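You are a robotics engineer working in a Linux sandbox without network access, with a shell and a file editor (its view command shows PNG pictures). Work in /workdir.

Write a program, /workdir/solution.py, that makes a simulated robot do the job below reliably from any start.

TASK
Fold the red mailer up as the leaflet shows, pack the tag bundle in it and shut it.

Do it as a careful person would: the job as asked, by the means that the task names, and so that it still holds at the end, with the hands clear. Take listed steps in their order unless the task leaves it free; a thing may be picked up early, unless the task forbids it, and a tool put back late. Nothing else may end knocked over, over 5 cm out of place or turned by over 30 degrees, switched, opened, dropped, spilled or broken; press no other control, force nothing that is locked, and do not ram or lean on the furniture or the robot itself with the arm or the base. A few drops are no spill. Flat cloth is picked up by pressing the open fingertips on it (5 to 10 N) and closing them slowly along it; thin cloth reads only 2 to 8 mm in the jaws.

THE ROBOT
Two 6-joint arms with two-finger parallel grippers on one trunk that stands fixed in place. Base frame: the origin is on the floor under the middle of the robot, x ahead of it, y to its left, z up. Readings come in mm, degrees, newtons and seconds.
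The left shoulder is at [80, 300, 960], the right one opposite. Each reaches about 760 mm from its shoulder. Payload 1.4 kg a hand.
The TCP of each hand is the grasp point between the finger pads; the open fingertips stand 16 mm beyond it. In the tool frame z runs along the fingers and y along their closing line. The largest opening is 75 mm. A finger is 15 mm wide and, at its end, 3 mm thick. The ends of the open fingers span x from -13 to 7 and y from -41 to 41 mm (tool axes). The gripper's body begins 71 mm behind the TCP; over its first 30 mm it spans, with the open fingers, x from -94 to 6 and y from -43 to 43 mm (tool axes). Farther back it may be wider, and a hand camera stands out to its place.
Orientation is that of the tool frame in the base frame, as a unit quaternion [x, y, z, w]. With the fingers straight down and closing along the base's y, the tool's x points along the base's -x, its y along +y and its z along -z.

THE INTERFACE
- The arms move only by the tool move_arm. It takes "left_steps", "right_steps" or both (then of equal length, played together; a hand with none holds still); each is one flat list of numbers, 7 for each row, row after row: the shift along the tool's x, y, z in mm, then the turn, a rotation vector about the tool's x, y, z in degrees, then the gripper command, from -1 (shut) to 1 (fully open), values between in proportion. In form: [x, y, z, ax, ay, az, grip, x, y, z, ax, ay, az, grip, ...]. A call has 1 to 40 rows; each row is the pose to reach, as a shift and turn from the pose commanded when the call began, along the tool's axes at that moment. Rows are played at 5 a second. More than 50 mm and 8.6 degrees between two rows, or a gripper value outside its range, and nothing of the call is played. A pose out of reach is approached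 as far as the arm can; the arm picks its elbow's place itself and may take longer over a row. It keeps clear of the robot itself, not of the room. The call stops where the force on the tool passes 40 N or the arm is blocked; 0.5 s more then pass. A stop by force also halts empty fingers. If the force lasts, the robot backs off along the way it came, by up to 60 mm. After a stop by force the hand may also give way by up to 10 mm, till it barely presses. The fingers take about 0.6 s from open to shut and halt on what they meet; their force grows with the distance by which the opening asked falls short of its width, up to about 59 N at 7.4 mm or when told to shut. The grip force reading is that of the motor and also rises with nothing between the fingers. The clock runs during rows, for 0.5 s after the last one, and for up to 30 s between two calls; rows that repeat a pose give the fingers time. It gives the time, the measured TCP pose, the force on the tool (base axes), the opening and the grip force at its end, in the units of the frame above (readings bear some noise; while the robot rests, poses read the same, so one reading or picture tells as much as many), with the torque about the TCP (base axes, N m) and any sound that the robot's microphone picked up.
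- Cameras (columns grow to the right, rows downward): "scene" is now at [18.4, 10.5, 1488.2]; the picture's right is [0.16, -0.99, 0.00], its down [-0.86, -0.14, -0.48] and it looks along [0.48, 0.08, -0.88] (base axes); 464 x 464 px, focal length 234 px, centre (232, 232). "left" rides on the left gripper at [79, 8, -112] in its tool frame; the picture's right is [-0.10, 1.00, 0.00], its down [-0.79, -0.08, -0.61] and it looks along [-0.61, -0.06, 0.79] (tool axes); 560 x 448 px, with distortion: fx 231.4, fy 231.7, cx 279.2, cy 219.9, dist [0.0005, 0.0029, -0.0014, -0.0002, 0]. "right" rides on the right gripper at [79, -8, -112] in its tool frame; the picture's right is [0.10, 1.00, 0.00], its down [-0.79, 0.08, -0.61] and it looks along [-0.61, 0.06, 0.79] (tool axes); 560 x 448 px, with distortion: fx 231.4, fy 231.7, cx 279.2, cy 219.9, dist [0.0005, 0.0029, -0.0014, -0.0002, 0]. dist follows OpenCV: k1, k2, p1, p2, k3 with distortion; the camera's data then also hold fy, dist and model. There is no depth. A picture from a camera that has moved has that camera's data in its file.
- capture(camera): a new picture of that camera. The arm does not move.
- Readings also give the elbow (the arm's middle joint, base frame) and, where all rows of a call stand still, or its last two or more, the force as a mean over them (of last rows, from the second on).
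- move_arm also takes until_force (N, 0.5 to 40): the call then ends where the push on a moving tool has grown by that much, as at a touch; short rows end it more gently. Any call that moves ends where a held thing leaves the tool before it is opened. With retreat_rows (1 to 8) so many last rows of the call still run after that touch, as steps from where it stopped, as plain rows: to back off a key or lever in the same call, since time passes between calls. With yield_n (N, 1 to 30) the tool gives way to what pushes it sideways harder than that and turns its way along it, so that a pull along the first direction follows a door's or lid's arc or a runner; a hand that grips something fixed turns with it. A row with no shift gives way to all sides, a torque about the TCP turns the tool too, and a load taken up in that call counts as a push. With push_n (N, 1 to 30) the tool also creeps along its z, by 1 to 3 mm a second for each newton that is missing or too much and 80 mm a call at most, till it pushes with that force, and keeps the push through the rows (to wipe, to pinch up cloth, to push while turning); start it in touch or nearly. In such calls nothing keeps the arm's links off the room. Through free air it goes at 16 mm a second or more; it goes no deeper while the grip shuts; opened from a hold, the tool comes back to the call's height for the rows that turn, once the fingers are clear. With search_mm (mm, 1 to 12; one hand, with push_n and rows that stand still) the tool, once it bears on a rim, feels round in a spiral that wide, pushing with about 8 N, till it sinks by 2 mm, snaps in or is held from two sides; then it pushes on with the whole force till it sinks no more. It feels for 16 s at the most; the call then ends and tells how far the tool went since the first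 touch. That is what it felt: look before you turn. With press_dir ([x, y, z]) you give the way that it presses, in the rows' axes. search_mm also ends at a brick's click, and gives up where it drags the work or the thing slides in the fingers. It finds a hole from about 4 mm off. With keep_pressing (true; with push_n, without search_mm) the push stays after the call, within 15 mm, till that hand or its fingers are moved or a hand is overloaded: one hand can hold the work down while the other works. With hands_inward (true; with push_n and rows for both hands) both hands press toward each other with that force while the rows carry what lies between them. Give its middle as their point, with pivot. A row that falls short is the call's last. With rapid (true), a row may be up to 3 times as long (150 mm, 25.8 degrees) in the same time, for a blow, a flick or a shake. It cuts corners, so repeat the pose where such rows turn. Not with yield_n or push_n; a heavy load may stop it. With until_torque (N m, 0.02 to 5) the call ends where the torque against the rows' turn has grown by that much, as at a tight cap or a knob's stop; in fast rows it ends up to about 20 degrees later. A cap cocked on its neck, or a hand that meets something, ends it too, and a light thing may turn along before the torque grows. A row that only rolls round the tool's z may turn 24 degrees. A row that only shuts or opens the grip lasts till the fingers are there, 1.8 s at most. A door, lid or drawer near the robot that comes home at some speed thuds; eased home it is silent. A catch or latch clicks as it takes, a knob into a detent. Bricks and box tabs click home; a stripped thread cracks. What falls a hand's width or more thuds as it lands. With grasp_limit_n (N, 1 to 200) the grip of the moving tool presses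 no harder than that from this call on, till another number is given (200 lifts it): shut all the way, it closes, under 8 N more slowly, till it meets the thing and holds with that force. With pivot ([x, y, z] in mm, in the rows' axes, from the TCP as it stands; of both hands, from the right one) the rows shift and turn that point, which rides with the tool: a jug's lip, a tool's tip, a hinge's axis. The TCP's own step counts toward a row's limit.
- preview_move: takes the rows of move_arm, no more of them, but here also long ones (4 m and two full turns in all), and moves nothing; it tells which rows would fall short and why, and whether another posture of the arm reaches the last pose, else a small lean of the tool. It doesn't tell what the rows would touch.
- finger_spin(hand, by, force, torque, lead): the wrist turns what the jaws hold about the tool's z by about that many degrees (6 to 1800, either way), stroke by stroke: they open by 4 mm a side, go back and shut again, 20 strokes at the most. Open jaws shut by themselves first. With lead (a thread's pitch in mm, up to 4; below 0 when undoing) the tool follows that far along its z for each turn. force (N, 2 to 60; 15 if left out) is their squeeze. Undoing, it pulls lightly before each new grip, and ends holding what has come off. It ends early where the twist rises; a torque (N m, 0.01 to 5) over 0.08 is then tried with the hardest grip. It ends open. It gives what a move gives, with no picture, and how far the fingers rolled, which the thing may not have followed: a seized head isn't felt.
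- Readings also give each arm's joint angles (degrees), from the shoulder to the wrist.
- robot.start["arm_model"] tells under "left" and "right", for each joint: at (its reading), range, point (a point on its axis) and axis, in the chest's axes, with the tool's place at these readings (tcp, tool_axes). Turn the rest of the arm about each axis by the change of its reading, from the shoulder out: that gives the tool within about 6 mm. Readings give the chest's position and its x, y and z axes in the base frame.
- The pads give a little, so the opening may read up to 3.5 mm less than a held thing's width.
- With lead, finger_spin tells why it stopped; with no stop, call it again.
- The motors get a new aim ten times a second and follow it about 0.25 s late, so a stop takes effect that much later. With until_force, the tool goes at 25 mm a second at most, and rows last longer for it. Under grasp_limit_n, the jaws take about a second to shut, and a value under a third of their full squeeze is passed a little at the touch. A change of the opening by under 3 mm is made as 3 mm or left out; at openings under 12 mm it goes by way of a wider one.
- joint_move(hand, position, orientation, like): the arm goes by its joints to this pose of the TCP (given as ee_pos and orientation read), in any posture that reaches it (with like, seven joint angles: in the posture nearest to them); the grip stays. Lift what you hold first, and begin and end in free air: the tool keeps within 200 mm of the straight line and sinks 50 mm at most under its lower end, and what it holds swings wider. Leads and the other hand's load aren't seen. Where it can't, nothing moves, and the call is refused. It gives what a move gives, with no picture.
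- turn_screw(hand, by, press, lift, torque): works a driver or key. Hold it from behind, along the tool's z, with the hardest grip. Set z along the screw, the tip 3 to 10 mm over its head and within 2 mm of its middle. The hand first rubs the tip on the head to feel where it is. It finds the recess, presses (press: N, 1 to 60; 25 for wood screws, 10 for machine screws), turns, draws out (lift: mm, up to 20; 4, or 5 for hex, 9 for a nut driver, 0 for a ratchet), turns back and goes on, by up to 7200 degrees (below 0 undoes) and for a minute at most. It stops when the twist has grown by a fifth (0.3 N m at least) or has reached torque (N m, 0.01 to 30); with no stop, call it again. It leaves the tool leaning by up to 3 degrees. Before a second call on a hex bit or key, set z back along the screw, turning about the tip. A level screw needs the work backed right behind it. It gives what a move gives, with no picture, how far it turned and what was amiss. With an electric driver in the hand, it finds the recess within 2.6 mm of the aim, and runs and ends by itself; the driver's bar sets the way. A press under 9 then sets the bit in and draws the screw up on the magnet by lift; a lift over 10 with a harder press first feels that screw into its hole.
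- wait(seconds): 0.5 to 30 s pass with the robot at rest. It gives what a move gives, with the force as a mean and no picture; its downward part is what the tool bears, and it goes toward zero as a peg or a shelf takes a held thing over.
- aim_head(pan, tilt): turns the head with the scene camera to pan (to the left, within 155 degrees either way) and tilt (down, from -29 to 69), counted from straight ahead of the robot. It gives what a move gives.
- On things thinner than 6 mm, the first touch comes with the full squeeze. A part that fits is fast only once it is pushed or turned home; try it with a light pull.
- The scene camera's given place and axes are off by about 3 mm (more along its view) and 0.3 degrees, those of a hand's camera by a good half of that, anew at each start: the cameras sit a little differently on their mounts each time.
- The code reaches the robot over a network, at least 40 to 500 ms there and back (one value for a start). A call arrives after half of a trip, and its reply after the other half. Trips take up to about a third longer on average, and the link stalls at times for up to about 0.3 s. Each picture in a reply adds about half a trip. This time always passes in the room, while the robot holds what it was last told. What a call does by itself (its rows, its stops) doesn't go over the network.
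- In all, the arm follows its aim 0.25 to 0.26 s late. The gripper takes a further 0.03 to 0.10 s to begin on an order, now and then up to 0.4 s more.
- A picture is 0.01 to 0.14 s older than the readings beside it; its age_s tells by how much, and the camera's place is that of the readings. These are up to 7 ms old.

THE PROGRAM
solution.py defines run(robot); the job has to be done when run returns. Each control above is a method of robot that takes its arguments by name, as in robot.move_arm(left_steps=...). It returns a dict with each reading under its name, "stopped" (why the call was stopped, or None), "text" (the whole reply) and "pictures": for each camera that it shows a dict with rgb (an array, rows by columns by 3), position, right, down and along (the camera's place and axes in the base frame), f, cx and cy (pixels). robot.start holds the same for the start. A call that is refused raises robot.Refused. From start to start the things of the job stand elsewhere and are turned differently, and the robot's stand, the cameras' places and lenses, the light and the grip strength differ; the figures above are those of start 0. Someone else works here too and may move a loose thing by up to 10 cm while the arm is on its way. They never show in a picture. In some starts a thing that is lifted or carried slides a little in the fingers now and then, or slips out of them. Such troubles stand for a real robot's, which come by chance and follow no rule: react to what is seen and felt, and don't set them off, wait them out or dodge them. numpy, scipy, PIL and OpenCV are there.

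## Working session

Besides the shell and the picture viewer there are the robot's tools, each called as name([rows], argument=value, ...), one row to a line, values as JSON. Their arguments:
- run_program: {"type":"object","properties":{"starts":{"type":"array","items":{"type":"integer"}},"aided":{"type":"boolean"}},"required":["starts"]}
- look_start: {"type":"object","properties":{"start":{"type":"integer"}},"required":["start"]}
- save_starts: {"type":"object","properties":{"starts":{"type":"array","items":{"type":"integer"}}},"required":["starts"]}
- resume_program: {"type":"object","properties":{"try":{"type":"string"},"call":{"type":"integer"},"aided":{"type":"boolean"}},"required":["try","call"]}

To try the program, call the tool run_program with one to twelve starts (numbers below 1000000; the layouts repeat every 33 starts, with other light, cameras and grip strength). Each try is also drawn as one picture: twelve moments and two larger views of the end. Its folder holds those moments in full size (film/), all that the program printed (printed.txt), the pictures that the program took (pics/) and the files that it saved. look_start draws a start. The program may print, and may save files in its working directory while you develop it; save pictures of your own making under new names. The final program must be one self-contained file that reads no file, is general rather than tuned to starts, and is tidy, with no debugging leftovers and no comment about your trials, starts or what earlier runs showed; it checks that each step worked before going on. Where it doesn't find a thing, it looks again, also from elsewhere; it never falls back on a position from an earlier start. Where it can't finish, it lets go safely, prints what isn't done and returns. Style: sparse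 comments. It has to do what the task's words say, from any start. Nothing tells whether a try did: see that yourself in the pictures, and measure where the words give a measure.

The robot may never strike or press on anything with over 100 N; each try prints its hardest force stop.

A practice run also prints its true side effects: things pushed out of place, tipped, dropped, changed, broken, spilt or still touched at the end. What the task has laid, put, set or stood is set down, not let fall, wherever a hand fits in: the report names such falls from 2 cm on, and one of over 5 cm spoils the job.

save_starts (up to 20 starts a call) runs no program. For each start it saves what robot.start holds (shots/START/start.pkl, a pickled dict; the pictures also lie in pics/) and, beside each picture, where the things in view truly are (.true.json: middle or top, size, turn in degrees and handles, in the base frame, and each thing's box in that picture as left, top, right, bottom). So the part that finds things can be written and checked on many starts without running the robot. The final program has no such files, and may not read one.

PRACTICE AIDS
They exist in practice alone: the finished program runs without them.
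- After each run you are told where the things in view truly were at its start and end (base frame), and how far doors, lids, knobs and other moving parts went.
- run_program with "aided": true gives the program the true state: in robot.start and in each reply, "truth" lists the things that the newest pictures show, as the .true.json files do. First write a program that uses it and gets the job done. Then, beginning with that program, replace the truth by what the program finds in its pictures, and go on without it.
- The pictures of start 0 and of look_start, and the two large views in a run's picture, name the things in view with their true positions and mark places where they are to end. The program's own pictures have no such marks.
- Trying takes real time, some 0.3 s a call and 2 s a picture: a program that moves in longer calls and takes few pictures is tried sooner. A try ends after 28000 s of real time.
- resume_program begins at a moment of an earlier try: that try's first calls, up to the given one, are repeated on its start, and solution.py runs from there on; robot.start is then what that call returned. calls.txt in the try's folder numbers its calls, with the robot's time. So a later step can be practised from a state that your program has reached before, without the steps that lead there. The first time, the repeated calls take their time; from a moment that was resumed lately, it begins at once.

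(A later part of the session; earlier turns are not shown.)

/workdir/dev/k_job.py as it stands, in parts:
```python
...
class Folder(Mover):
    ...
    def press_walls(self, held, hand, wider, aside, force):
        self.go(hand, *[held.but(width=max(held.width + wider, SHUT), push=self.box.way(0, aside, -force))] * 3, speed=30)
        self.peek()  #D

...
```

```bash
cd /workdir && cat runs/119_start1019/out.txt | cut -c1-200; echo ------; cat runs/119_start951/out.txt | cut -c1-220
```

```text
== 0 finding the things call 0 t=0 cpu=1
 3 stock [ 460.8  235.9 -182.6] [-1.8  0.8  0.4] table 268 -168 510 [ 630. -134.]
   3 bundle [509. -83. 156.] [ 1.8  1.2 -0.4] ([509.0, -85.0, 751.0], 0)
 4 calibrate s [ 461.  236. -183.] e[ 0.1 -0.1 -0. ] 0.99/318 
   sights  l0.99/239/5 l1.00/192/5 l1.00/243/4 r0.99/232/10 r0.99/130/13 r0.97/223/8 s0.98/317/4 cost 13.7 n 82 shift [-0.  -2.9 -0.2]
 20 stock [ 460.9  232.9 -182.8] [-1.7 -2.2  0.1] table 268 -170 504 [ 626. -140.]
   20 bundle [506. -87. 156.] [-1.3  0.2 -0.1] ([509.0, -85.0, 751.0], 0)
   22 bundle [510. -88. 156.] [ 2.7 -0.8 -0.1] ([509.0, -85.0, 751.0], 0)
 30 clear_bundle s [ 461.  233. -183.] e[-0.2 -0.1  0. ] 0.98/317 
   31 bundle [ 550. -107.  -90.] [-0.3 -0.8 -0.1] ([552.0, -104.0, 751.0], 0)
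 36 bring_blank slr [ 460.  233. -183.] e[-0.4 -0.3 -0. ] 0.96/515 
 42 bring_blank slr [ 424.  189. -146.] e[-0.2  0.2  0.1] 0.94/463 
 47 bring_blank slr [ 424.  189. -146.] e[ 0.1 -0.5  0. ] 0.94/482 
 53 bring_blank slr [ 408.  178. -197.] e[-0.6 -0.2 -0.1] 0.95/509 
 59 bring_blank slr [ 409.  178. -197.] e[-0.2 -0.6  0.1] 0.97/510 
 65 bring_blank slr [ 411.  137. -223.] e[ 0.8 -0.8 -0. ] 0.95/493 
 70 bring_blank slr [ 411.  138. -223.] e[ 0.3 -0.1  0.2] 0.96/489 
 76 bring_blank slr [ 343.   22. -333.] e[  55.2  -78.3 -115.1] 0.14/73  tilt14
Trouble: the mailer doesn't show as expected
    76 see:934 < bring_blank:1199 < prepare:1987 < attempt:2033 [ 31.5  97.2  86.1  58.2 189.1 208.5  30.3  22.  118.3]
   ! 78 ['heard: thud']
Trouble: the mailer doesn't show
    87 survey:975 < prepare:1984 < attempt:2033 [ 18.  467.  425.6 387.3  97.1 205.4  95.3  71.  219.6]
Trouble: the mailer doesn't show
    94 survey:975 < prepare:1984 < attempt:2033 [ 18.  467.  425.6 387.3  97.1 205.4  95.3  71.  219.6]
Trouble: the mailer doesn't show
    101 survey:975 < prepare:1984 < attempt:2033 [ 18.  467.  425.6 387.3  97.1 205.4  95.3  71.  219.6]
left: ['finding the things', 'back wall', 'front wall', 'left ears', 'right ears', 'right side wall', 'left side wall', 'packing the tag bundle', 'right wing', 'left wing', 'shutting the lid']
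== end call 101 t=164 cpu=14
------
== 0 finding the things call 0 t=0 cpu=0
 3 stock [363.8 238.7 -46.1] [4.9 0.6 0.3] table 224 -218 460 [ 586. -148.]
   3 bundle [ 436.  -111.    19.5] [ 1.1  2.4 -1.8] ([430.0, -114.0, 751.0], 0)
 4 calibrate s [364. 239. -46.] e[-0.3 -0.1 -0. ] 0.97/308 
   sights  l0.99/227/16 l1.00/255/16 l0.99/228/15 r0.95/161/31 r0.97/240/18 r1.00/219/32 s0.97/311/10 cost 20.1 n 82 shift [-5.3 -1.3 -0.2]
 20 stock [358.2 237.3 -46.3] [-0.8 -0.8  0.1] table 218 -220 456 [ 576. -150.]
   20 bundle [ 428.  -113.    19.5] [-1.2  1.8 -1.6] ([430.0, -114.0, 751.0], 0)
   22 bundle [ 431. -114.   21.] [ 1.8  0.8 -0.1] ([430.0, -114.0, 751.0], 0)
 30 clear_bundle s [358. 237. -46.] e[-0.3 -0.2  0. ] 0.97/309 
   31 bundle [ 276. -156.   90.] [-2.2  0.8  0.9] ([279.0, -156.0, 751.0], 0)
 36 bring_blank slr [359. 237. -46.] e[ 0.4  0.2 -0.1] 0.98/472 
 42 bring_blank slr [370. 174. -21.] e[ 0.1  0.4 -0. ] 0.97/407 
 47 bring_blank slr [370. 175. -21.] e[-0.3  1.1 -0.1] 0.96/347 
 53 bring_blank slr [378. 106.  -2.] e[ 0.2  0.5 -0.1] 0.92/452 
 56 calibrate s [376. 106.  -2.] e[-1.2  0.4 -0.2] 0.95/308 
   sights  l0.88/220/1 l1.00/184/1 l0.99/133/1 l0.95/164/0 l0.89/165/1 r0.99/195/2 r0.94/187/2 r0.97/229/3 r1.00/162/1 r0.99/209/1 s0.95/309/3 cost 54.5 n 148 shift [-6.6 -1.  -0.2 -0.4  0.6  0.1]
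 80 stock [375.9 106.2  -1.7] [-2.4  0.2 -0. ] table 218 -218 456 [ 574. -150.]
   80 bundle [ 275. -155.   90.] [-1.6  0.8  1. ] ([279.0, -156.0, 751.0], 0)
== 1 back wall call 80 t=160 cpu=10
 83 hold sr [377. 105.  -2.] e[ 0.6 -0.9  0. ] 0.96/387 back=-0 lid=0
 87 back_wall sr [376. 107.  -2.] e[-0.4  0.3  0. ] 0.96/354 back=0 lid=0
 98 lift_lid slr [375. 106.  -2.] e[-1.6 -0.6  0. ] 0.90/256 back=41 lid=47
 102 pinch_lid slr [378. 106.  -2.] e[ 1.3 -0.1  0.1] 0.89/314 back=41 lid=47
 108 back_wall slr [376. 107.  -2.] e[0.1 0.1 0.1] 0.94/329 back=90 lid=-9
 114 drag_by_lid sl [312.  98. -79.] e[-0.   0.2 -0.3] 0.80/312 back=89 lid=-7
 117 drag_by_lid sl [304.  98. -80.] e[-0.4 -0.4 -0.3] 0.79/328 back=91 lid=-8
 121 hold slr [305.  98. -80.] e[ 0.5 -1.2 -0.1] 0.79/462 back=90 lid=-8
 128 attempt s [305.  98. -80.] e[ 1.2 -0.4  0.3] 0.88/281 back=67? lid=-12
== 2 front wall call 128 t=243 cpu=13
 131 hold sr [305.  99. -80.] e[ 0.6 -0.2  0. ] 0.92/423 front=1 back=67 lid=-13
 135 front_wall sr [305.  99. -79.] e[ 0.8 -0.5  0.3] 0.90/354 front=1 back=61 lid=-14
 142 front_wall slr [312. 101. -85.] e[-1.2 -0.9 -0.2] 0.89/370 front=71 back=61 lid=-15
 150 attempt s [407.  76. -90.] e[ 1.1  0.2 -0.1] 0.89/315 front=76? back=61? lid=-15?
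== 3 left ears call 150 t=293 cpu=15
 153 hold sr [406.  75. -90.] e[ 0.8 -0.6 -0.1] 0.92/493 front=68 back=61 lid=-14
 157 ears sr [407.  75. -90.] e[ 1.1 -0.2 -0.1] 0.92/455 front=65 back=61 lid=-15
 164 ears slr [406.  76. -90.] e[0.4 0.2 0.1] 0.75/404 front=54 back=63 lid=-17 Lfe=89
 171 ears slr [406.  76. -90.] e[0.4 0.  0.1] 0.76/475 front=53 back=52 lid=-16 Lfe=90 Lbe=87
 175 attempt s [407.  76. -90.] e[ 0.3 -0.8 -0. ] 0.84/278 front=54? back=50? lid=-12? Lfe=94 Lbe=89?
== 4 right ears call 175 t=342 cpu=16
 178 hold sl [406.  76. -90.] e[-0.5 -0.3 -0.1] 0.72/322 front=55 back=50 lid=-14 Lfe=94 Lbe=89
 182 ears sl [407.  76. -90.] e[ 0.8 -0.4  0.2] 0.80/321 front=53 back=49 lid=-13 Lfe=94 Lbe=89
 189 ears slr [408.  75. -90.] e[ 1.8 -1.1 -0. ] 0.78/393 front=54 back=51 lid=-15 Lfe=94 Lbe=89 Rfe=89
 196 ears slr [409.  75. -90.] e[ 2.2 -1.  -0.1] 0.80/469 front=54 back=48 lid=-14 Lfe=94 Lbe=89 Rfe=89 Rbe=90
 200 attempt s [408.  75. -90.] e[ 0.9 -0.6  0.3] 0.86/306 front=55? back=47? lid=-11? Lfe=96 Lbe=90? Rfe=93? Rbe=90?
== 5 right side wall call 200 t=390 cpu=18
 203 raise_walls sl [408.  75. -90.] e[ 0.9 -0.3  0.1] 0.84/365 front=54 back=50 lid=-15 Lfe=98/93 Lbe=90 Ro=-0 Rt=1? Ri=-0? Rfe=89 Rbe=90
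 207 raise_walls sl [407.  75. -90.] e[ 0.3 -0.  -0.2] 0.88/335 front=72 back=72 lid=-19 Lfe=98 Lbe=90 Ro=3 Rt=-2? Ri=-1? Rfe=87 Rbe=89
    alongs [31.5 35.4] [-73.3  -2.2  46.2] 40.3
 210 raise_walls sl [406.  77. -90.] e[ 0.6  0.4 -0.1] 0.88/371 front=93 back=89 lid=-17 Lfe=98 Lbe=90 Ro=0 Rt=0? Ri=-0? Rfe=97/89 Rbe=91
    alongs [28.5 35.1] [-72.7  -2.5  38.8] 16.6
 213 raise_walls sl [406.  76. -90.] e[ 0.1 -0.6 -0. ] 0.89/498 front=66 back=67 lid=-18 Lfe=98/93 Lbe=92 Ro=1 Rt=-1? Ri=0? Rfe=88 Rbe=90
 216 raise_walls sl [406.  76. -90.] e[ 0.1 -1.  -0.1] 0.89/408 front=66 back=68 lid=-17 Lfe=98/93 Lbe=92 Ro=-0? Rt=2? Ri=-2? Rfe=89 Rbe=91
 220 raise_walls sl [406.  77. -90.] e[-0.2 -0.1 -0.1] 0.90/358 front=75 back=68 lid=-19 Lfe=98 Lbe=92 Ro=1? Rt=1? Ri=-2? Rfe=88 Rbe=90
    alongs [28.3 26. ] [-73.8   3.7  48.1] 55.8
 223 raise_walls sl [406.  77. -90.] e[ 0.3  0.2 -0. ] 0.88/344 front=82 back=89 lid=-16 Lfe=98 Lbe=92 Ro=1 Rt=1? Ri=-1? Rfe=88 Rbe=91
    alongs [34.5 25.3] [-73.5   1.9  42.5] 27.7
 226 raise_walls sl [407.  77. -90.] e[ 1.   0.2 -0.2] 0.89/348 front=86 back=92 lid=-16 Lfe=98 Lbe=92 Ro=-0 Rt=1? Ri=-0? Rfe=99/89 Rbe=91
    alongs [36.1 26.9] [-74.3   2.6  39.5] 19.1
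 229 raise_walls sl [405.  76. -90.] e[-0.3 -0.7 -0.1] 0.88/483 front=66 back=68 lid=-17 Lfe=98/93 Lbe=93 Ro=-0 Rt=0? Ri=-0? Rfe=89 Rbe=91
 232 raise_walls sl [406.  76. -90.] e[ 0.  -0.6 -0.2] 0.90/436 front=66 back=68 lid=-17 Lfe=98/93 Lbe=92 Ro=-0? Rt=3? Ri=-3? Rfe=89 Rbe=91
 236 raise_walls sl [406.  77. -90.] e[0.3 0.4 0.1] 0.88/345 front=72 back=74 lid=-19 Lfe=98 Lbe=92 Ro=2? Rt=-1? Ri=-3? Rfe=87 Rbe=90
    alongs [27.1 26. ] [-73.   -0.3  48.3] 55.4
 239 raise_walls sl [407.  79. -90.] e[1.1 1.9 0.4] 0.89/345 front=92 back=90 lid=-16 Lfe=98 Lbe=92 Ro=-1 Rt=3? Ri=1? Rfe=99/89 Rbe=92
    alongs [26.  27.2] [-72.3   0.   41.7] 27.4
 246 lift_side slr [407.  76. -91.] e[ 2.2 -1.4 -0.3] 0.91/454 front=92 back=89 lid=-17 Lfe=98 Lbe=90 Ro=-1 Rt=13/6 Ri=12/19 Rfe=101/89 Rbe=91
   ! 251 ['right hand out of reach, approached as far as the arm can: row 1 (row 1: the arm would meet the other arm; short by 3.0 mm and 1.0 degrees)']
Trouble: the arm stopped: out of reach
    251 take:661 < play:646 < together:683 < go:673 < lock_side:1770 < side:1806 < attempt:2033 [ 30.2 198.6 134.5 124.2  73.7  96.7  31.2  17.5 147.5]
 258 attempt s [392.  77. -96.] e[1.9 0.6 0. ] 0.85/340 front=90? back=65? lid=-16? Lfe=98/93 Lbe=92 Ro=51? Rt=40? Ri=19? Rfe=90? Rbe=66?
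 261 raise_walls sl [391.  75. -96.] e[ 0.4 -1.   0.1] 0.85/492 front=66 back=67 lid=-16 Lfe=98/93 Lbe=92 Ro=52 Rt=60? Ri=32/38 Rfe=87 Rbe=86
 265 raise_walls sl [390.  76. -95.] e[ 1.1 -0.   0.2] 0.81/371 front=67 back=70 lid=-16 Lfe=98/94 Lbe=92 Ro=51 Rt=66? Ri=51/38 Rfe=84 Rbe=85
    alongs [44.2 23. ] [-73.5  10.4  45.2] 44.3
 268 raise_walls sl [389.  76. -95.] e[ 0.2 -0.1  0. ] 0.86/505 front=66 back=67 lid=-17 Lfe=98/93 Lbe=91 Ro=54 Rt=45? Ri=70/38 Rfe=87 Rbe=85
 271 raise_walls sl [389.  75. -95.] e[-0.2 -1.   0.2] 0.86/365 front=66 back=68 lid=-17 Lfe=98/93 Lbe=87 Ro=57? Rt=46? Ri=75/38 Rfe=85 Rbe=85
 275 raise_walls sl [390.  76. -95.] e[ 1.2 -0.5 -0. ] 0.81/335 front=67 back=73 lid=-17 Lfe=98 Lbe=87 Ro=53? Rt=67? Ri=52/38 Rfe=80/85 Rbe=80/85
    alongs [23.2 34. ] [-74.7  -8.2  48.4] 55.4
 278 raise_walls sl [389.  78. -95.] e[2.1 0.1 0.3] 0.85/330 front=87 back=77 lid=-17 Lfe=98 Lbe=87 Ro=51 Rt=58? Ri=58/38 Rfe=76/86 Rbe=82
    alongs [23.4 44.8] [-74.6  -7.9  40.9] 23.4
 281 raise_walls sl [388.  77. -95.] e[ 0.6 -0.4  0.1] 0.83/420 front=66 back=68 lid=-18 Lfe=98/93 Lbe=86 Ro=54 Rt=32? Ri=84/38 Rfe=87 Rbe=87
 284 raise_walls sl [387.  76. -95.] e[-0.3 -1.   0. ] 0.85/378 front=66 back=67 lid=-17 Lfe=98/93 Lbe=88 Ro=55? Rt=47? Ri=73/38 Rfe=85 Rbe=85
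 288 raise_walls sl [387.  77. -95.] e[-0.3 -0.6  0.1] 0.77/331 front=71 back=70 lid=-15 Lfe=98 Lbe=88 Ro=51? Rt=37? Ri=75/38 Rfe=75/86 Rbe=89
    alongs [27.5 28.1] [-74.9  -0.3  48.3] 55.8
 291 raise_walls sl [388.  77. -95.] e[ 1.5 -0.6  0.2] 0.86/354 front=91 back=86 lid=-15 Lfe=98 Lbe=88 Ro=50 Rt=42? Ri=79/38 Rfe=74/88 Rbe=83
    alongs [25.6 32.1] [-75.1  -1.9  40.6] 25.2
   ! 296 ['right hand out of reach, approached as far as the arm can: row 1 (row 1: the arm would meet the other arm; short by 4.0 mm and 1.0 degrees)']
Trouble: the arm stopped: out of reach
    296 take:661 < play:646 < together:683 < go:673 < lock_side:1770 < side:1806 < attempt:2033 [ 18.8 358.6 197.  201.   33.9  59.5  29.5  21.8 146.5]
 303 attempt s [391.  99. -97.] e[-0.4 -1.5 -0. ] 0.86/342 front=90? back=66? lid=-18? Lfe=98/93 Lbe=92 Ro=40? Rt=47? Ri=43? Rfe=90? Rbe=90?
 306 raise_walls sl [392.  99. -97.] e[-0.1 -1.  -0. ] 0.85/431 front=66 back=67 lid=-17 Lfe=98/93 Lbe=91 Ro=40? Rt=49? Ri=45/38 Rfe=78 Rbe=82
 310 raise_walls sl [388. 101. -97.] e[ 1.9 -0.1  0.1] 0.91/415 front=67 back=71 lid=-18 Lfe=98/93 Lbe=91 Ro=40 Rt=47? Ri=47/38 Rfe=79 Rbe=82
    alongs [49.2 18.8] [-72.6  14.6  45.8] 42.5
 313 raise_walls sl [387. 101. -97.] e[ 0.4 -0.2  0. ] 0.88/477 front=66 back=67 lid=-17 Lfe=98/93 Lbe=92 Ro=39? Rt=49? Ri=46/38 Rfe=77 Rbe=83
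 316 raise_walls sl [386. 101. -97.] e[-0.2 -0.3 -0. ] 0.87/385 front=66 back=68 lid=-18 Lfe=98/93 Lbe=91 Ro=39? Rt=49? Ri=46/38 Rfe=77 Rbe=83
 320 raise_walls sl [386. 101. -97.] e[-0.3 -0.3 -0. ] 0.91/384 front=68 back=72 lid=-18 Lfe=98 Lbe=91 Ro=39? Rt=49? Ri=45/38 Rfe=77 Rbe=82
    alongs [24.5 32.2] [-74.9  -5.5  47.6] 55.1
 323 raise_walls sl [386. 102. -97.] e[ 1.5 -0.2  0.3] 0.91/372 front=90 back=75 lid=-16 Lfe=98 Lbe=91 Ro=39 Rt=48? Ri=48/38 Rfe=81/87 Rbe=81
    alongs [23.1 44.7] [-73.8  -6.6  41.4] 23.0
 326 raise_walls sl [385. 102. -97.] e[0.4 0.1 0.2] 0.87/431 front=66 back=68 lid=-21 Lfe=98/93 Lbe=89 Ro=39? Rt=49? Ri=45/38 Rfe=86 Rbe=81
 329 raise_walls sl [384. 102. -97.] e[0.1 0.1 0.1] 0.89/386 front=66 back=68 lid=-18 Lfe=98/93 Lbe=91 Ro=39? Rt=48? Ri=45/38 Rfe=87 Rbe=82
 333 raise_walls sl [384. 102. -97.] e[ 0.  -0.6  0.2] 0.90/376 front=71 back=73 lid=-17 Lfe=98 Lbe=91 Ro=40? Rt=49? Ri=45/38 Rfe=87 Rbe=82
    alongs [28.  25.8] [-75.7   0.5  47.9] 55.4
 336 raise_walls sl [385. 102. -97.] e[ 0.7 -0.3  0.1] 0.94/365 front=91 back=88 lid=-18 Lfe=98 Lbe=91 Ro=39 Rt=49? Ri=45/38 Rfe=87 Rbe=89/82
    alongs [26.8 28.7] [-75.   0.  41.] 27.0
   ! 347 ['left hand out of reach, approached as far as the arm can: row 4 (row 4: the arm would meet the other arm; short by 4.0 mm and 1.0 degrees)']
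Trouble: the arm stopped: out of reach
    347 take:661 < play:646 < together:683 < go:673 < press_walls:1759 < lock_side:1780 < side:1806 < attempt:2033 [ 16.7 355.  191.4 200.2  21.8  46.   27.4  16.2 141.4]
 354 attempt s [ 376.  136. -100.] e[-10.7   4.2  -0.6] 0.72/299 front=90/50 back=39? lid=9? Lfe=98/93 Lbe=103/89 Ro=20? Rt=66? Ri=69? Rfe=90? Rbe=90?
 357 centre_box sl [ 387.  132. -100.] e[-0.3  0.8 -0.1] 0.88/305 front=51 back=65 lid=-12/-18 Lfe=98/93 Lbe=102/89 Ro=20 Rt=86/64 Ri=89/12 Rfe=90/70 Rbe=90/86
 363 centre_box s [ 387.  132. -100.] e[ 1.3  0.5 -0.1] 0.86/326 front=51 back=64? lid=-17? Lfe=99/93 Lbe=91 Ro=22? Rt=85? Ri=87? Rfe=90? Rbe=90?
 366 raise_walls sl [385. 131. -99.] e[-0.5 -0.4  0.1] 0.77/347 front=50 back=64 lid=-17 Lfe=99/93 Lbe=91 Ro=22? Rt=85? Ri=90? Rfe=69 Rbe=85
 370 raise_walls sl [386. 131. -99.] e[ 0.3 -0.1  0.4] 0.78/316 front=64 back=69 lid=-18 Lfe=99 Lbe=91 Ro=22 Rt=84? Ri=90? Rfe=66 Rbe=86
    alongs [25.5 40.5] [-73.8 -10.   48. ] 50.8
 373 raise_walls sl [387. 131. -99.] e[0.3 0.  0.2] 0.79/407 front=64 back=67 lid=-18 Lfe=99/93 Lbe=92 Ro=23? Rt=83? Ri=91? Rfe=69 Rbe=86
 376 raise_walls sl [386. 132. -99.] e[-0.1  0.3  0.2] 0.81/362 front=64 back=68 lid=-18 Lfe=99/93 Lbe=91 Ro=22? Rt=81? Ri=92? Rfe=70 Rbe=87
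 380 raise_walls sl [ 386.  131. -100.] e[ 0.1 -0.2 -0.1] 0.80/351 front=71 back=72 lid=-17 Lfe=99 Lbe=91 Ro=22 Rt=81? Ri=94? Rfe=68 Rbe=87
    alongs [29.5 25.2] [-73.9   1.6  48.2] 55.1
 383 raise_walls sl [387. 131. -99.] e[ 0.7 -0.2  0.1] 0.85/347 front=88 back=89 lid=-19 Lfe=99 Lbe=91 Ro=4/9 Rt=56? Ri=109? Rfe=76/69 Rbe=93/86
    alongs [30.  26.6] [-74.4   1.2  41.5] 27.0
 412 side slr [ 389.  130. -101.] e[ 2.  -1.6 -0.2] 0.89/294 front=87 back=77 lid=-17 Lfe=99/108 Lbe=93 Ro=12 Rt=61 Ri=15 Rfe=82/76 Rbe=85
 441 side slr [ 389.  129. -102.] e[ 1.9 -2.  -0.5] 0.65/260 front=86 back=71 lid=-17? Lfe=99/95 Lbe=88 Ro=18 Rt=79/67 Ri=61/20 Rfe=94/87 Rbe=86
 470 side slr [ 385.  131. -103.] e[ 1.9 -0.6 -0.3] 0.77/277 front=93 back=88/58 lid=-28? Lt=0/6 Lfe=99/107 Lbe=86 Ro=17 Rt=50/67 Ri=45/26 Rfe=96/88 Rbe=84/90
Trouble: a side wall's tab doesn't go into its slot
    470 side:1813 < attempt:2033 [ 14.7  77.6  80.2  79.    3.   29.2  27.1  10.9 164.6]
 475 attempt s [ 383.  132. -103.] e[-0.8  1.   0.2] 0.89/379 front=93/66 back=45? lid=-13? Lfe=99/93 Lbe=92 Ro=23? Rt=56? Ri=33? Rfe=96? Rbe=84?
left: ['right side wall', 'left side wall', 'packing the tag bundle', 'right wing', 'left wing', 'shutting the lid']
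== end call 475 t=810 cpu=32
```

View /workdir/runs/119_start951/film.png

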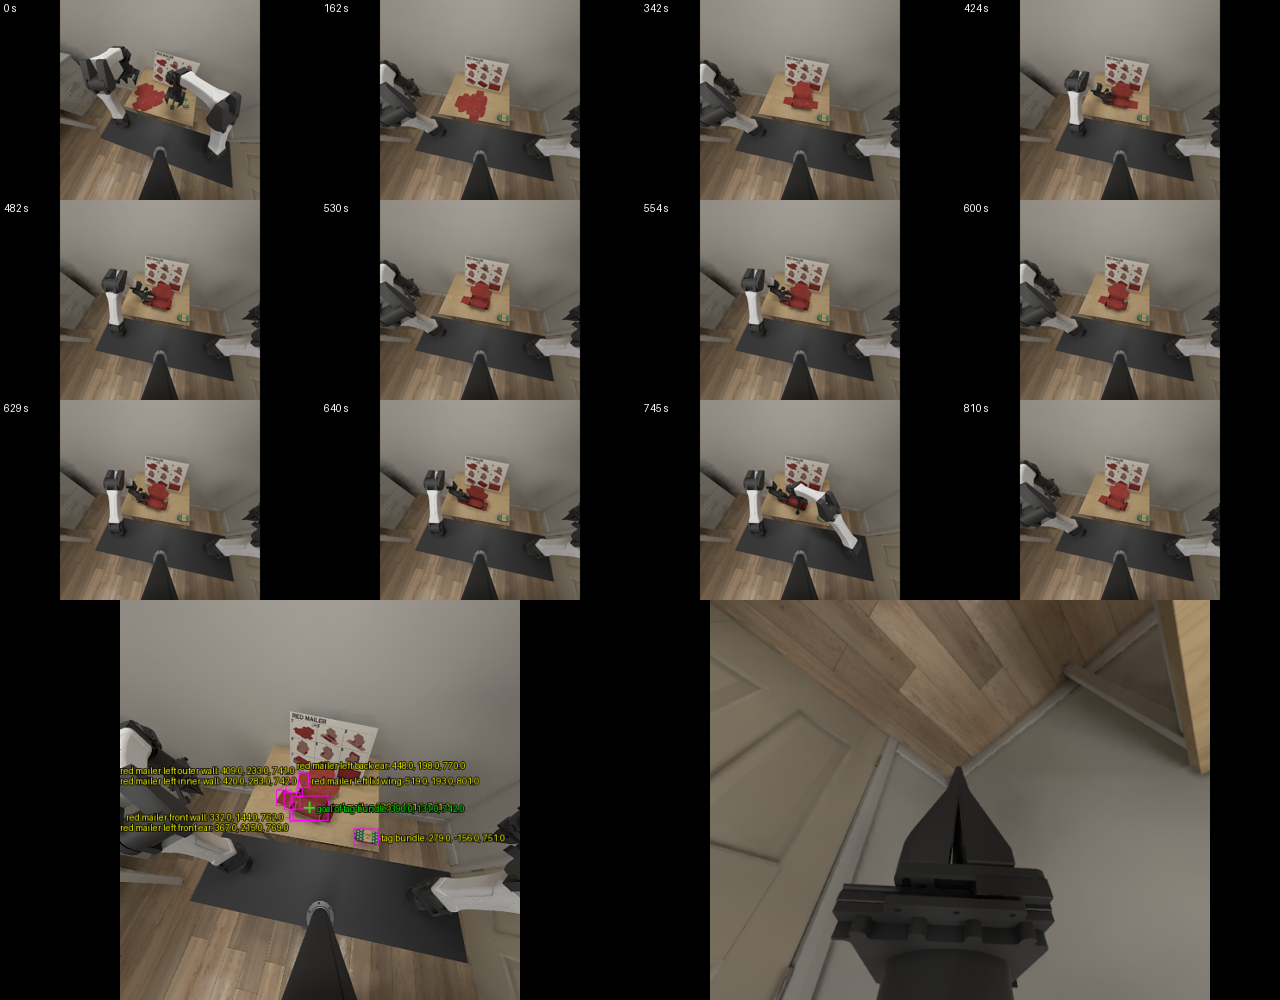

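```bash
cd /workdir
sed -n 1,400p dev/k_job.py
```

```text
# ---------------------------------------------------------------- folding

LENGTH = {'front': 157, 'back': 157, 'lid': 145, 'tuck': 137, 'outer': 93, 'top': 87, 'ear': 43, 'wing': 83}
WORKER = {-1: 'left', 1: 'right'}
WALLS = 'front', 'back'
LID_DEPTH = 78  # from the TCP to the crease of the pinched lid
TUCKED = 122  # far enough for the tuck flap to pass inside the front wall, but it stays springy and holds the lid


def moment(kind, angle):
    """What it takes to fold a crease so far, in N mm."""
    return 0.028 * LENGTH[kind] * np.clip(0.41 * angle + 8, 0, max(angle, 0))


def pad(R, toward, width):
    """The end of the pad of the finger that lies toward a side."""
    return vec(1, np.sign(R[:, 1] @ toward) * width / 2, 16)


def side_angles(s, outer, top, inner):
    return {('outer', s): outer, ('top', s): top, ('inner', s): inner}


def front_push(box, lean, angle, share=1.0):
    """The outer pad on the front wall, at first on its overhanging edge; the tool starts with this lean."""
    width = np.interp(angle, (0, 40, 90), (75, 70, 30))
    R = frame(box.way(0.1, sin(np.interp(angle, (0, 60), (lean, 10))), -1), box.way(-1, 0))
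    if angle < 80:
        depth = np.interp(angle, (30, 70), (lean - 2, 8))
        p, push = box.at(-42, -WALL - 45.5 * cos(angle), 0.8 + 45.5 * sin(angle)) + R[:, 2] * depth, box.way(0, 4)
    else:
        p = box.but({'front': angle}).at(-42, -WALL - 38, 0, 'front')
        push = moment('front', angle) / 38 * box.way(0, sin(angle), cos(angle))
    return Aim(p, R, width, push * share, pad(R, box.way(0, -1), width))


def wall_grip(box, angle, width=SHUT):
    box = box.but({'front': angle})
    return Aim(box.at(-42, -WALL - 22, CARD / 2, 'front'), frame(box.way(0, 1, 0, 'front'), box.way(-1, 0)), width)


def side_grip(box, tilt, width=SHUT):
    return Aim(box.at(-78, -20, 28), frame(box.way(0, sin(tilt), -cos(tilt)), box.way(0, -1)), width)


def way_to(start, end):
    return places_between(start, vec(*end[:2], start[2] + wrap(end[2] - start[2])))


class Folder(Mover):
    def __init__(self, robot):
        super().__init__(robot)
        self.lid_depth = LID_DEPTH

    def hold(self, hand, work, boxes, spots, force=20, gripping=False):
        """Pins the card down on one of these spots, clear of the other hand's work and of the card in all these states."""
        card = np.vstack([card_points(box, ['bottom']) for box in boxes])
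        card = card[card[:, 2] > TABLE + 4]
        work = work[::max(len(work) // 7, 1)] + work[-1:]
        out = outward(hand, self.box.origin)[0]

        def options():
            for tilt in (30, 20, 42):
                for azimuth in (0, 25, 50, -25, 75):
                    for roll in (0, 45, -45, 90, -90):
                        R = frame(pointing(out - SIGN[hand] * azimuth, tilt), -pointing(out, 90)) @ spin([0, 0, roll])
                        yield from (Aim(self.box.at(u, v, CARD), R, tip=lowest_tip(R)) for u, v in spots)

        def room(aim):
            own = min(self.room(hand, [aim, aim.shifted(-aim.R[:, 2] * 60)], work[-1]), hand_gap(aim, card).min(initial=99) + 6)
            return own if own < 4 else min(own, self.room(OTHER[hand], work, aim, alone=False))

        aim = choose(options(), room)
        if not gripping and self.room(hand, [aim], alone=False) < min(room(aim), 15):
            self.park(OTHER[hand])
        self.travel(hand, aim.shifted(-aim.R[:, 2] * 60))
        self.confirm()
        self.go(hand, aim.shifted(-aim.R[:, 2] * 4), speed=100)
        self.go(hand, aim.shifted(UP * 2), aim.but(push=-UP * 4), aim.but(push=-UP * force), speed=50)

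    def skis(self, s, tilt=54, turn=0):
        """The orientation in which the slopes of both fingers lie level across a side of the box."""
        way = self.box.way(-s * cos(turn), sin(turn))
        return frame(way * sin(tilt) - UP * cos(tilt), way)

    def steady(self, s, work, spot=(78, -12), width=24):
        """Holds the box down by a finished side wall."""
        hand, p = WORKER[s], self.box.at(s * spot[0], spot[1], 48.6)
        aims = (Aim(p, self.skis(s, tilt, turn), width, tip=vec(-15, 0, 6)) for tilt in (44, 50, 55) for turn in (0, -10, -20, 10, -30))
        aim = choose(aims, lambda aim: min(self.room(hand, [aim], work[0]), self.room(OTHER[hand], work, aim, alone=False) - 4), 14)
        starts = aim.shifted(UP * 30), aim.shifted(UP * 5 - 28 * aim.R[:, 2])
        self.travel(hand, choose(starts, lambda start: hand_gap(start, self.things()).min(), 10, -np.inf))
        self.confirm()
        self.go(hand, aim.shifted(UP * 3), *[aim.but(push=-UP * force) for force in (7, 7, 11, 17)], speed=50)
        self.see()

    def ear_press(self, s, angles, alongs, force=0):
        """The fingers on the top edges of a side's ears, so far along them, with the walls at these angles."""
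        box = self.box.but(dict(zip(WALLS, angles)))
        front, back = (box.at(s * (EAR + along), k * (WALL + 54.3 - 0.6 * along), 0.8, (wall + ' ear', s))
                       for wall, k, along in zip(WALLS, (-1, 1), alongs))
        _, span, rise = (back - front) @ box.R
        R = spin(box.way(np.degrees(np.arctan2(rise, max(span, 50))), 0)) @ self.skis(s)
        return Aim((front + back) / 2, R, max(span - 11, SHUT), -UP * force, vec(-21, 0, 0))

    def wall_angles(self):
        return vec(*(self.box.angles[wall] for wall in WALLS))

    def raise_walls(self, s):
        """Draws the front and back walls upright by the ears of one side, and holds them so."""
        hand, press, drift = WORKER[s], partial(self.ear_press, s), 0
        for _ in range(5):
            angles = self.wall_angles()
            aside = np.interp(angles.min(), (50, 66), (-0.5, 1.5)) - drift
            options = (vec(a + aside, a - aside) for a in np.arange(26, 36, 0.5))
            alongs = choose(options, lambda option: OPEN - press(angles, option).width, 0, -np.inf)
            self.travel(hand, press(angles, alongs).shifted(UP * 30))
            self.confirm()
            self.go(hand, press(angles, alongs).shifted(UP * 3), *[press(angles, alongs, force) for force in (7, 7, 14, 14)], speed=50)
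            for goal, force in ((72, 18), (90, 18), (91, 18)):
                ends = np.maximum(angles, goal)
                self.play({hand: [press(a, alongs, force) for a in np.linspace(angles, ends, int((ends - angles).max() / 5) + 2)[1:]]})
                box, tool = self.see(dict(zip(WALLS, ends))), self.arms[hand].actual(vec(-21, 0, 0))
                angles = self.wall_angles()
                touches = (tool.p + box.way(0, k * (tool.width + 11) / 2) for k in (-1, 1))
                alongs = vec(*(s * box.local(p, (wall + ' ear', s))[0] - EAR for wall, p in zip(WALLS, touches)))
                print('    alongs', alongs, self.box.local(tool.p), tool.width)  #D
                if angles.min() > 85 or alongs.max() > 40:
                    break
            if angles.min() > 85 and alongs.max() < 33:
                return
            # the fingers have slid along the ears; the walls now rest steeper, which gives a better hold
            drift += np.clip((box.local(tool.p)[1] - 0.8) / 2, -2, 2)
            self.let_go(hand)
            self.see({'front': 66, 'back': 64})
        raise Trouble("the front and back walls don't come upright")

    def release(self, hand):
        self.let_go(hand)
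        self.park(hand, OTHER[hand])

    def pry(self, hand, edge, angles, force):
        """Lifts a flat flap by the friction of a pad on its cut edge; gives the way off it."""
        def pushed(angle, along, down=0, out=0):
            aim, inward = edge(angle)
            return aim.shifted(-inward * out, push=inward * along - UP * down)
        self.travel(hand, pushed(0, 0, out=4).shifted(UP * 30))
        self.go(hand, pushed(0, 0, out=4).shifted(UP * 3), speed=80)
        touch = (0, 1, 4), (0, 5, 4), (0, 5, 4), (3, 5, 2), (6, 4), (6, 4), (force(0) + 1, 2.5), (force(0), 1)
        self.play({hand: [pushed(0, *x) for x in touch] + [pushed(a, force(a)) for a in angles]})
        return pushed(angles[-1], 0), pushed(angles[-1] * 0.8, 0, out=22)

    # ------------------------------------------------------------ back wall

    def lid_edge(self, chord):
        box = self.box
        R, r = frame(box.way(0, -sin(4), -cos(4)), box.way(-1, 0)), TIP - WALL - min(chord, 45) ** 2 / 400
        return (Aim(box.at(0, WALL + r * cos(chord), r * sin(chord) + 0.2), R, 70, tip=pad(R, box.way(0, 1), 70)),
                box.way(0, -cos(chord), -sin(chord)))

    def lid_grip(self, back, bend, width=SHUT, share=0.0, place=None):
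        box = Mailer(self.box.place if place is None else place, {'back': back, 'lid': bend})
        force = share * (moment('back', back) + moment('lid', -bend)) / (LID - WALL)
        return Aim(box.at(0, LID, CARD / 2, 'lid'), frame(box.way(0, -1, 0, 'lid'), box.way(-1, 0)), width,
                   force * box.way(0, 0, 1, 'back'), vec(1, 0, self.lid_depth))

    def lift_lid(self):
        hand = 'left'
        # a first lift leaves the edge just off the table, where the pad gets below it
        self.go(hand, *self.pry(hand, self.lid_edge, np.arange(1, 20, 2), lambda a: 7), speed=60)
        for _ in range(5):
            self.pry(hand, self.lid_edge, np.r_[1:30:2, 31:65:3], lambda a: np.interp(a, (15, 40, 55), (4, 2, 1)))
            self.go(hand, self.lid_edge(0)[0].but(p=self.box.at(0, 84, 98), push=self.box.way(0, -1.5)), speed=70)
            back = self.see({'back': 33, 'lid': 59}, {'back': 0, 'lid': 0}).angles['back']
            if back > 15:
                return self.pinch_lid(back, 88 - back)
            self.box = self.box.but({'back': 0, 'lid': 0})
        raise Trouble("the lid doesn't lift")

    def pinch_lid(self, back, bend):
        self.lid_depth = LID_DEPTH
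        self.go('left', self.lid_grip(back, bend, 30), *[self.lid_grip(back, bend)] * 4, speed=60, grasp_limit_n=40)
        crease, tool = self.see({'back': back, 'lid': bend}).at(0, LID, CARD / 2, 'lid'), self.arms['left'].actual()
        self.lid_depth = (crease - tool.tcp()) @ tool.R[:, 2]

    def take_lid(self):
        """Takes the raised lid between the fingers, coming from its side."""
        self.lid_depth, back = LID_DEPTH, self.box.angles['back']
        rest, bend = self.box.angles['lid'], self.upright(self.box.place) - back

        def way_in(turn):
            wide = self.lid_grip(back, turn, OPEN)
            wide = wide.shifted(self.box.but({'lid': turn}).way(0, 0, np.clip(95 * sin(rest - turn), -45, 45), 'lid'))
            return [wide.shifted(self.box.way(-150, 0)), wide]
        aside, wide = choose(map(way_in, np.arange(max(rest, bend - 20), bend + 25, 5)), partial(self.room, 'left'), 5)
        self.travel('left', aside)
        self.confirm()
        self.go('left', wide, speed=90)
        self.pinch_lid(back, bend)

    def upright(self, place):
        """The angle at which the left arm can hold the lid with the blank at a place."""
        return choose(range(82, 120, 4), lambda back: self.arms['left'].joints(self.lid_grip(back, 0, place=place).shifted(UP * 4))[1], 8)

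    def back_wall(self):
        grip, flat = self.lid_grip, self.box.at(0, TIP, 0, 'tuck')[2] < TABLE + 60
        if flat:
            self.box = Mailer(self.box.place)
            self.bring_blank()
        self.loose |= {'back', 'lid'}
        self.hold('right', [self.lid_edge(0)[0], self.lid_edge(40)[0], grip(90, 0), grip(140, -45)],
                  [self.box.but({'back': 140, 'lid': -45})], [(0, -18), (15, -18)])
        self.see()
        self.lift_lid() if flat else self.take_lid()
        self.go('left', *[grip(*x, share=1) for x in ((42, 45), (55, 32), (72, 16), (90, 0)) if x[0] > self.box.angles['back']], speed=60)
        self.go('left', *[grip(*x, share=1) for x in ((110, -20), (125, -35), (140, -45))], speed=70)
        self.peek()  #D
        self.go('left', grip(120, -30, share=0.5), grip(100, -15), grip(82, 0), speed=70)
        self.see({'back': 82, 'lid': 0})
        self.go('left', grip(82, 0).shifted(UP * 4))
        self.let_go('right')
        self.park('right')
        self.drag_by_lid()

    def drag_by_lid(self):
        """Takes the blank to where its front wall sticks out over the table's edge."""
        goal = choose((self.edge_place + (x, 0, 0) for x in range(14)), lambda place: self.front_room(Mailer(place), 8), 2, -np.inf)
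        path = way_to(self.box.place, goal)
        backs = np.maximum.accumulate([self.upright(place) for place in path])
        back, aim = backs[-1], goal
        self.go('left', *[self.lid_grip(a, 0, place=place).shifted(UP * 4) for a, place in zip(backs, path)], speed=100)
        self.box = self.box.but({'back': back, 'lid': 0})
        for _ in range(2):
            self.box = self.box.at_place(goal)
            miss = (Mailer(goal).at(-42, -RIM) - self.see().at(-42, -RIM))[0]
            if not 1.5 < abs(miss) < 25:
                break
            aim = aim + (miss, 0, 0)
            self.go('left', self.lid_grip(back, 0, place=aim).shifted(UP * 4), speed=50)
        box, wide = self.box, self.lid_grip(back, 0, OPEN, place=aim)
        self.hold('right', [self.arms['left'].aim, wide], [box], [(104, 0), (150, 0)], 12, gripping=True)
        self.go('left', wide, wide.shifted(box.way(-150, 0)), speed=100)
        self.box = box.but({'back': 72, 'lid': -12})
        self.let_go('right')
        self.park()

    # ------------------------------------------------------------ front wall

    def front_room(self, box, lean):
        return self.room('left', [front_push(box, lean, 0, 0).shifted(box.way(0, -lean / 2))])

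    def front_wall(self):
        hand = 'left'
        overhang = self.table.front - self.box.at(-42, -RIM)[0]
        if not 4 < overhang < 35 or abs(wrap(self.box.place[2] + 85)) > 18 or self.front_room(self.box, 6) < 0:
            self.take_lid()
            self.drag_by_lid()
            self.see()
        self.loose.add('front')
        lean = choose(range(16, 5, -1), partial(self.front_room, self.box), 1)

        def push(angle, share=1.0):
            return front_push(self.box, lean, angle, share)
        self.hold('right', [push(a) for a in range(0, 141, 20)] + [wall_grip(self.box, 88)],
                  [self.box.but({'front': a}) for a in (90, 140)], [(40, 22), (55, 10)], 24)
        start = front_push(self.see(), lean, 0, 0).shifted(self.box.way(0, -lean / 2))
        self.travel(hand, start.shifted(self.box.way(0, 12, 30)))
        self.go(hand, start.shifted(UP * 14), start, push(0), speed=35)
        self.play({hand: [push(a) for a in np.r_[0, 0:40:2.5]]})
        self.peek()  #D
        self.play({hand: [push(a) for a in range(40, 141, 5)] + [push(a, 0) for a in range(135, 80, -10)]})
        if self.see({'front': 80}, {'front': 0}).angles['front'] < 50:
            raise Trouble("the front wall doesn't lift")
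        self.go(hand, wall_grip(self.box, 88, 30), *[wall_grip(self.box, 88)] * 3, speed=60, grasp_limit_n=30)
        self.let_go('right')
        self.park('right')
        self.drag_to_bench(partial(wall_grip, angle=88))
        self.box = self.box.but({'front': 74})
        self.go(hand, wall_grip(self.box, 74), *[wall_grip(self.box, 74, 30)] * 2, speed=60)
        self.release(hand)

    def drag_to_bench(self, grip):
        """Takes the box, which the left hand holds, to where the hands have room."""
        self.go('left', *[grip(Mailer(place)) for place in way_to(self.box.place, self.bench_place)], speed=80)
        self.box = self.box.at_place(self.bench_place)

    def centre_box(self):
        """Brings the box back to its place if it has got away from it."""
        miss = self.box.place - self.bench_place
        if np.abs(miss[:2]).max() < 25 and abs(wrap(miss[2])) < 10:
            return

        def room(grip):
            return self.room('left', [grip(self.box)], card=card_points(self.box, only=['lid', 'tuck', ('wing', -1)]))
        grip = partial(wall_grip, angle=self.box.angles['front'])
        if self.box.angles['outer', -1] > 80:
            grip = choose((partial(side_grip, tilt=tilt) for tilt in (25, 35, 45, 15)), room, least=-np.inf)
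            if room(grip) < 0:
                return
        wide = grip(self.box, width=26)
        self.travel('left', wide.shifted(-60 * wide.R[:, 2]))
        self.confirm()
        self.go('left', wide, *[grip(self.box)] * 3, speed=60, grasp_limit_n=30)
        self.drag_to_bench(grip)
        self.go('left', *[grip(self.box, width=26)] * 3)
        self.release('left')
        self.see(place=(12, 12, 10))

    # ------------------------------------------------------------ ears

    def ear_push(self, s, wall, angle, share=1.0, tilt=38):
        box, name, t = self.box, (wall + ' ear', s), 1 if wall == 'back' else -1
        bent = box.but({name: angle, wall: np.interp(angle, (0, 110, 160), (box.angles[wall], 58, 45))})
        p, turn = bent.at(s * (EAR + 29), t * (WALL + 15), -4, name), np.interp(angle, (0, 90, 160), (-10, 0, 35))
        p += bent.way(0, t, 0, wall) * max(TABLE + 9 - p[2], 0) / sin(bent.angles[wall])
        tilt = np.interp(angle, (10, 50), (tilt, 38))
        R = facing(WORKER[s], p, box.way(-s * cos(turn) * sin(tilt), t * sin(turn) * sin(38), -cos(tilt)), box.way(-s, 0))
        return Aim(p, R, SHUT, share * moment('ear', angle) / 29 * bent.way(0, 0, 1, name), vec(1, 0, 16))

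    def ears(self, s):
        hand = WORKER[s]
        self.centre_box()
        work = [self.ear_push(s, wall, a) for wall in WALLS for a in (-25, 60, 110, 160)]
        self.hold(OTHER[hand], work, [self.box], [(-s * 10, 0), (-s * 25, 0)])
        self.see()
        for wall in WALLS:
            things = self.bundle.points()
            pushes = (partial(self.ear_push, s, wall, tilt=tilt) for tilt in (38, 33, 29))
            name, push = (wall + ' ear', s), choose(pushes, lambda push: hand_gap(push(-27), things).min(), 7, -np.inf)
            self.loose.add(name)
            for dwell in (10, 25, 40):
                first = self.box.angles[name] - 25
                if first > 60:
                    break
                self.travel(hand, push(first, 0).shifted(-40 * push(first).R[:, 2]))
                self.go(hand, push(first, 0), speed=70)
                over = [push(a) for a in np.arange(first + 10, 162, 9)] + [push(162)] * dwell
                self.play({hand: over + [push(a, 0) for a in range(150, 60, -14)]})
                self.let_go(hand, 50)
                self.see({name: 88, wall: 55}, {})
        self.release(OTHER[hand])

    # ------------------------------------------------------------ side walls

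    def side_lean(self, s, lean):
        return self.box.R @ spin([0, s * lean, 0]) @ spin([28, 0, 0]) @ frame(-UP, (0, -1, 0))

    def side_edge(self, s, angle):
        box, R = self.box, self.side_lean(s, 4)
        return (Aim(box.at(s * (131 + 47 * cos(angle)), -22, 47 * sin(angle) + 0.2), R, 40, tip=pad(R, box.way(s, 0), 40) + (6, 0, 0)),
                box.way(-s * cos(angle), 0, -sin(angle)))

    def side_push(self, s, outer, over, lean=0, width=SHUT, reach=23, share=1.0):
        """One finger on the inner wall, which is turned by over against the outer wall."""
        box = self.box
        bent = box.but(side_angles(s, outer, over / 2, over / 2))
        p, R = bent.at(s * (INNER + reach), -6, 0, ('inner', s)), self.side_lean(s, lean)
        arms = [box.local(p) - box.local(bent.at(s * u, 0, 0.8, on)) for u, on in ((SIDE, 'bottom'), (130, ('top', s)))]
        force = np.linalg.solve([(-a[2], s * a[0]) for a in arms], [moment('outer', outer), moment('top', over / 2)])
        force *= share * min(1, 4.5 / max(np.linalg.norm(force), 1e-6))
        tip = pad(R, box.way(-s, 0), width + np.interp(outer + over, (170, 200), (5.6, 0))) + (5, 0, 0)
        return Aim(p, R, width, box.way(s * force[0], 0, force[1]), tip)

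    def lift_side(self, s):
        for _ in range(6):
            if self.box.at(s * END, 0, 0, ('inner', s))[2] > TABLE + 11 or self.box.angles['outer', s] > 30:
                return
            self.go(WORKER[s], *self.pry(WORKER[s], partial(self.side_edge, s), np.arange(4, 77, 6), lambda a: 4), speed=60)
            self.see(side_angles(s, 0, 17, 3), side_angles(s, 0, 0, 0))
        raise Trouble("a side doesn't lift")

    def roll_side(self, s, held, ease):
        hand, way, push = WORKER[s], self.box.way, partial(self.side_push, s)
        if self.box.angles['outer', s] < 75:
            under = push(0, 25, 50, share=0)
            self.travel(hand, under.shifted(way(s * 45, 0, 25)))
            self.go(hand, under.shifted(way(s * 30, 0)), under, push(10, 42, 50, share=0.5), push(35, 50, 45), push(50, 54, 35),
                    push(65, 60, 22, 25), push(80, 66, 10, 45), push(90, 75, 0, 56, 30), speed=45)
        else:
            self.travel(hand, push(90, 75, 0, 56, 30, 0).shifted(UP * 20))
        if 'front' in self.loose:
            # walls that lean in would prop the top strip
            front, back = (self.box.angles[wall] for wall in WALLS)
            over = np.clip(max(front, back) - 88, 0, 3) + ease
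            self.press_walls(held, OTHER[hand], 1.6 * over, np.clip((back - front) / 2, -3, 3), 17 - 2.5 * over)
        self.go(hand, *[push(*x, 32) for x in ((88, 105, -5, 56), (88, 130, -12, 54), (90, 152, -20, 42))], speed=45)
        self.peek()  #D

    def press_walls(self, held, hand, wider, aside, force):
        self.go(hand, *[held.but(width=max(held.width + wider, SHUT), push=self.box.way(0, aside, -force))] * 3, speed=30)
        self.peek()  #D

    def lock_side(self, s, held):
        """Pinches the doubled wall and slides down it till the tab drops into its slot; whether it has."""
        hand, R = WORKER[s], self.side_lean(s, -20)

        def pinch(u, z, width=None):
            gap = (SIDE + CARD / 2 - u) * cos(20) + (48.6 - z) * sin(20)
```

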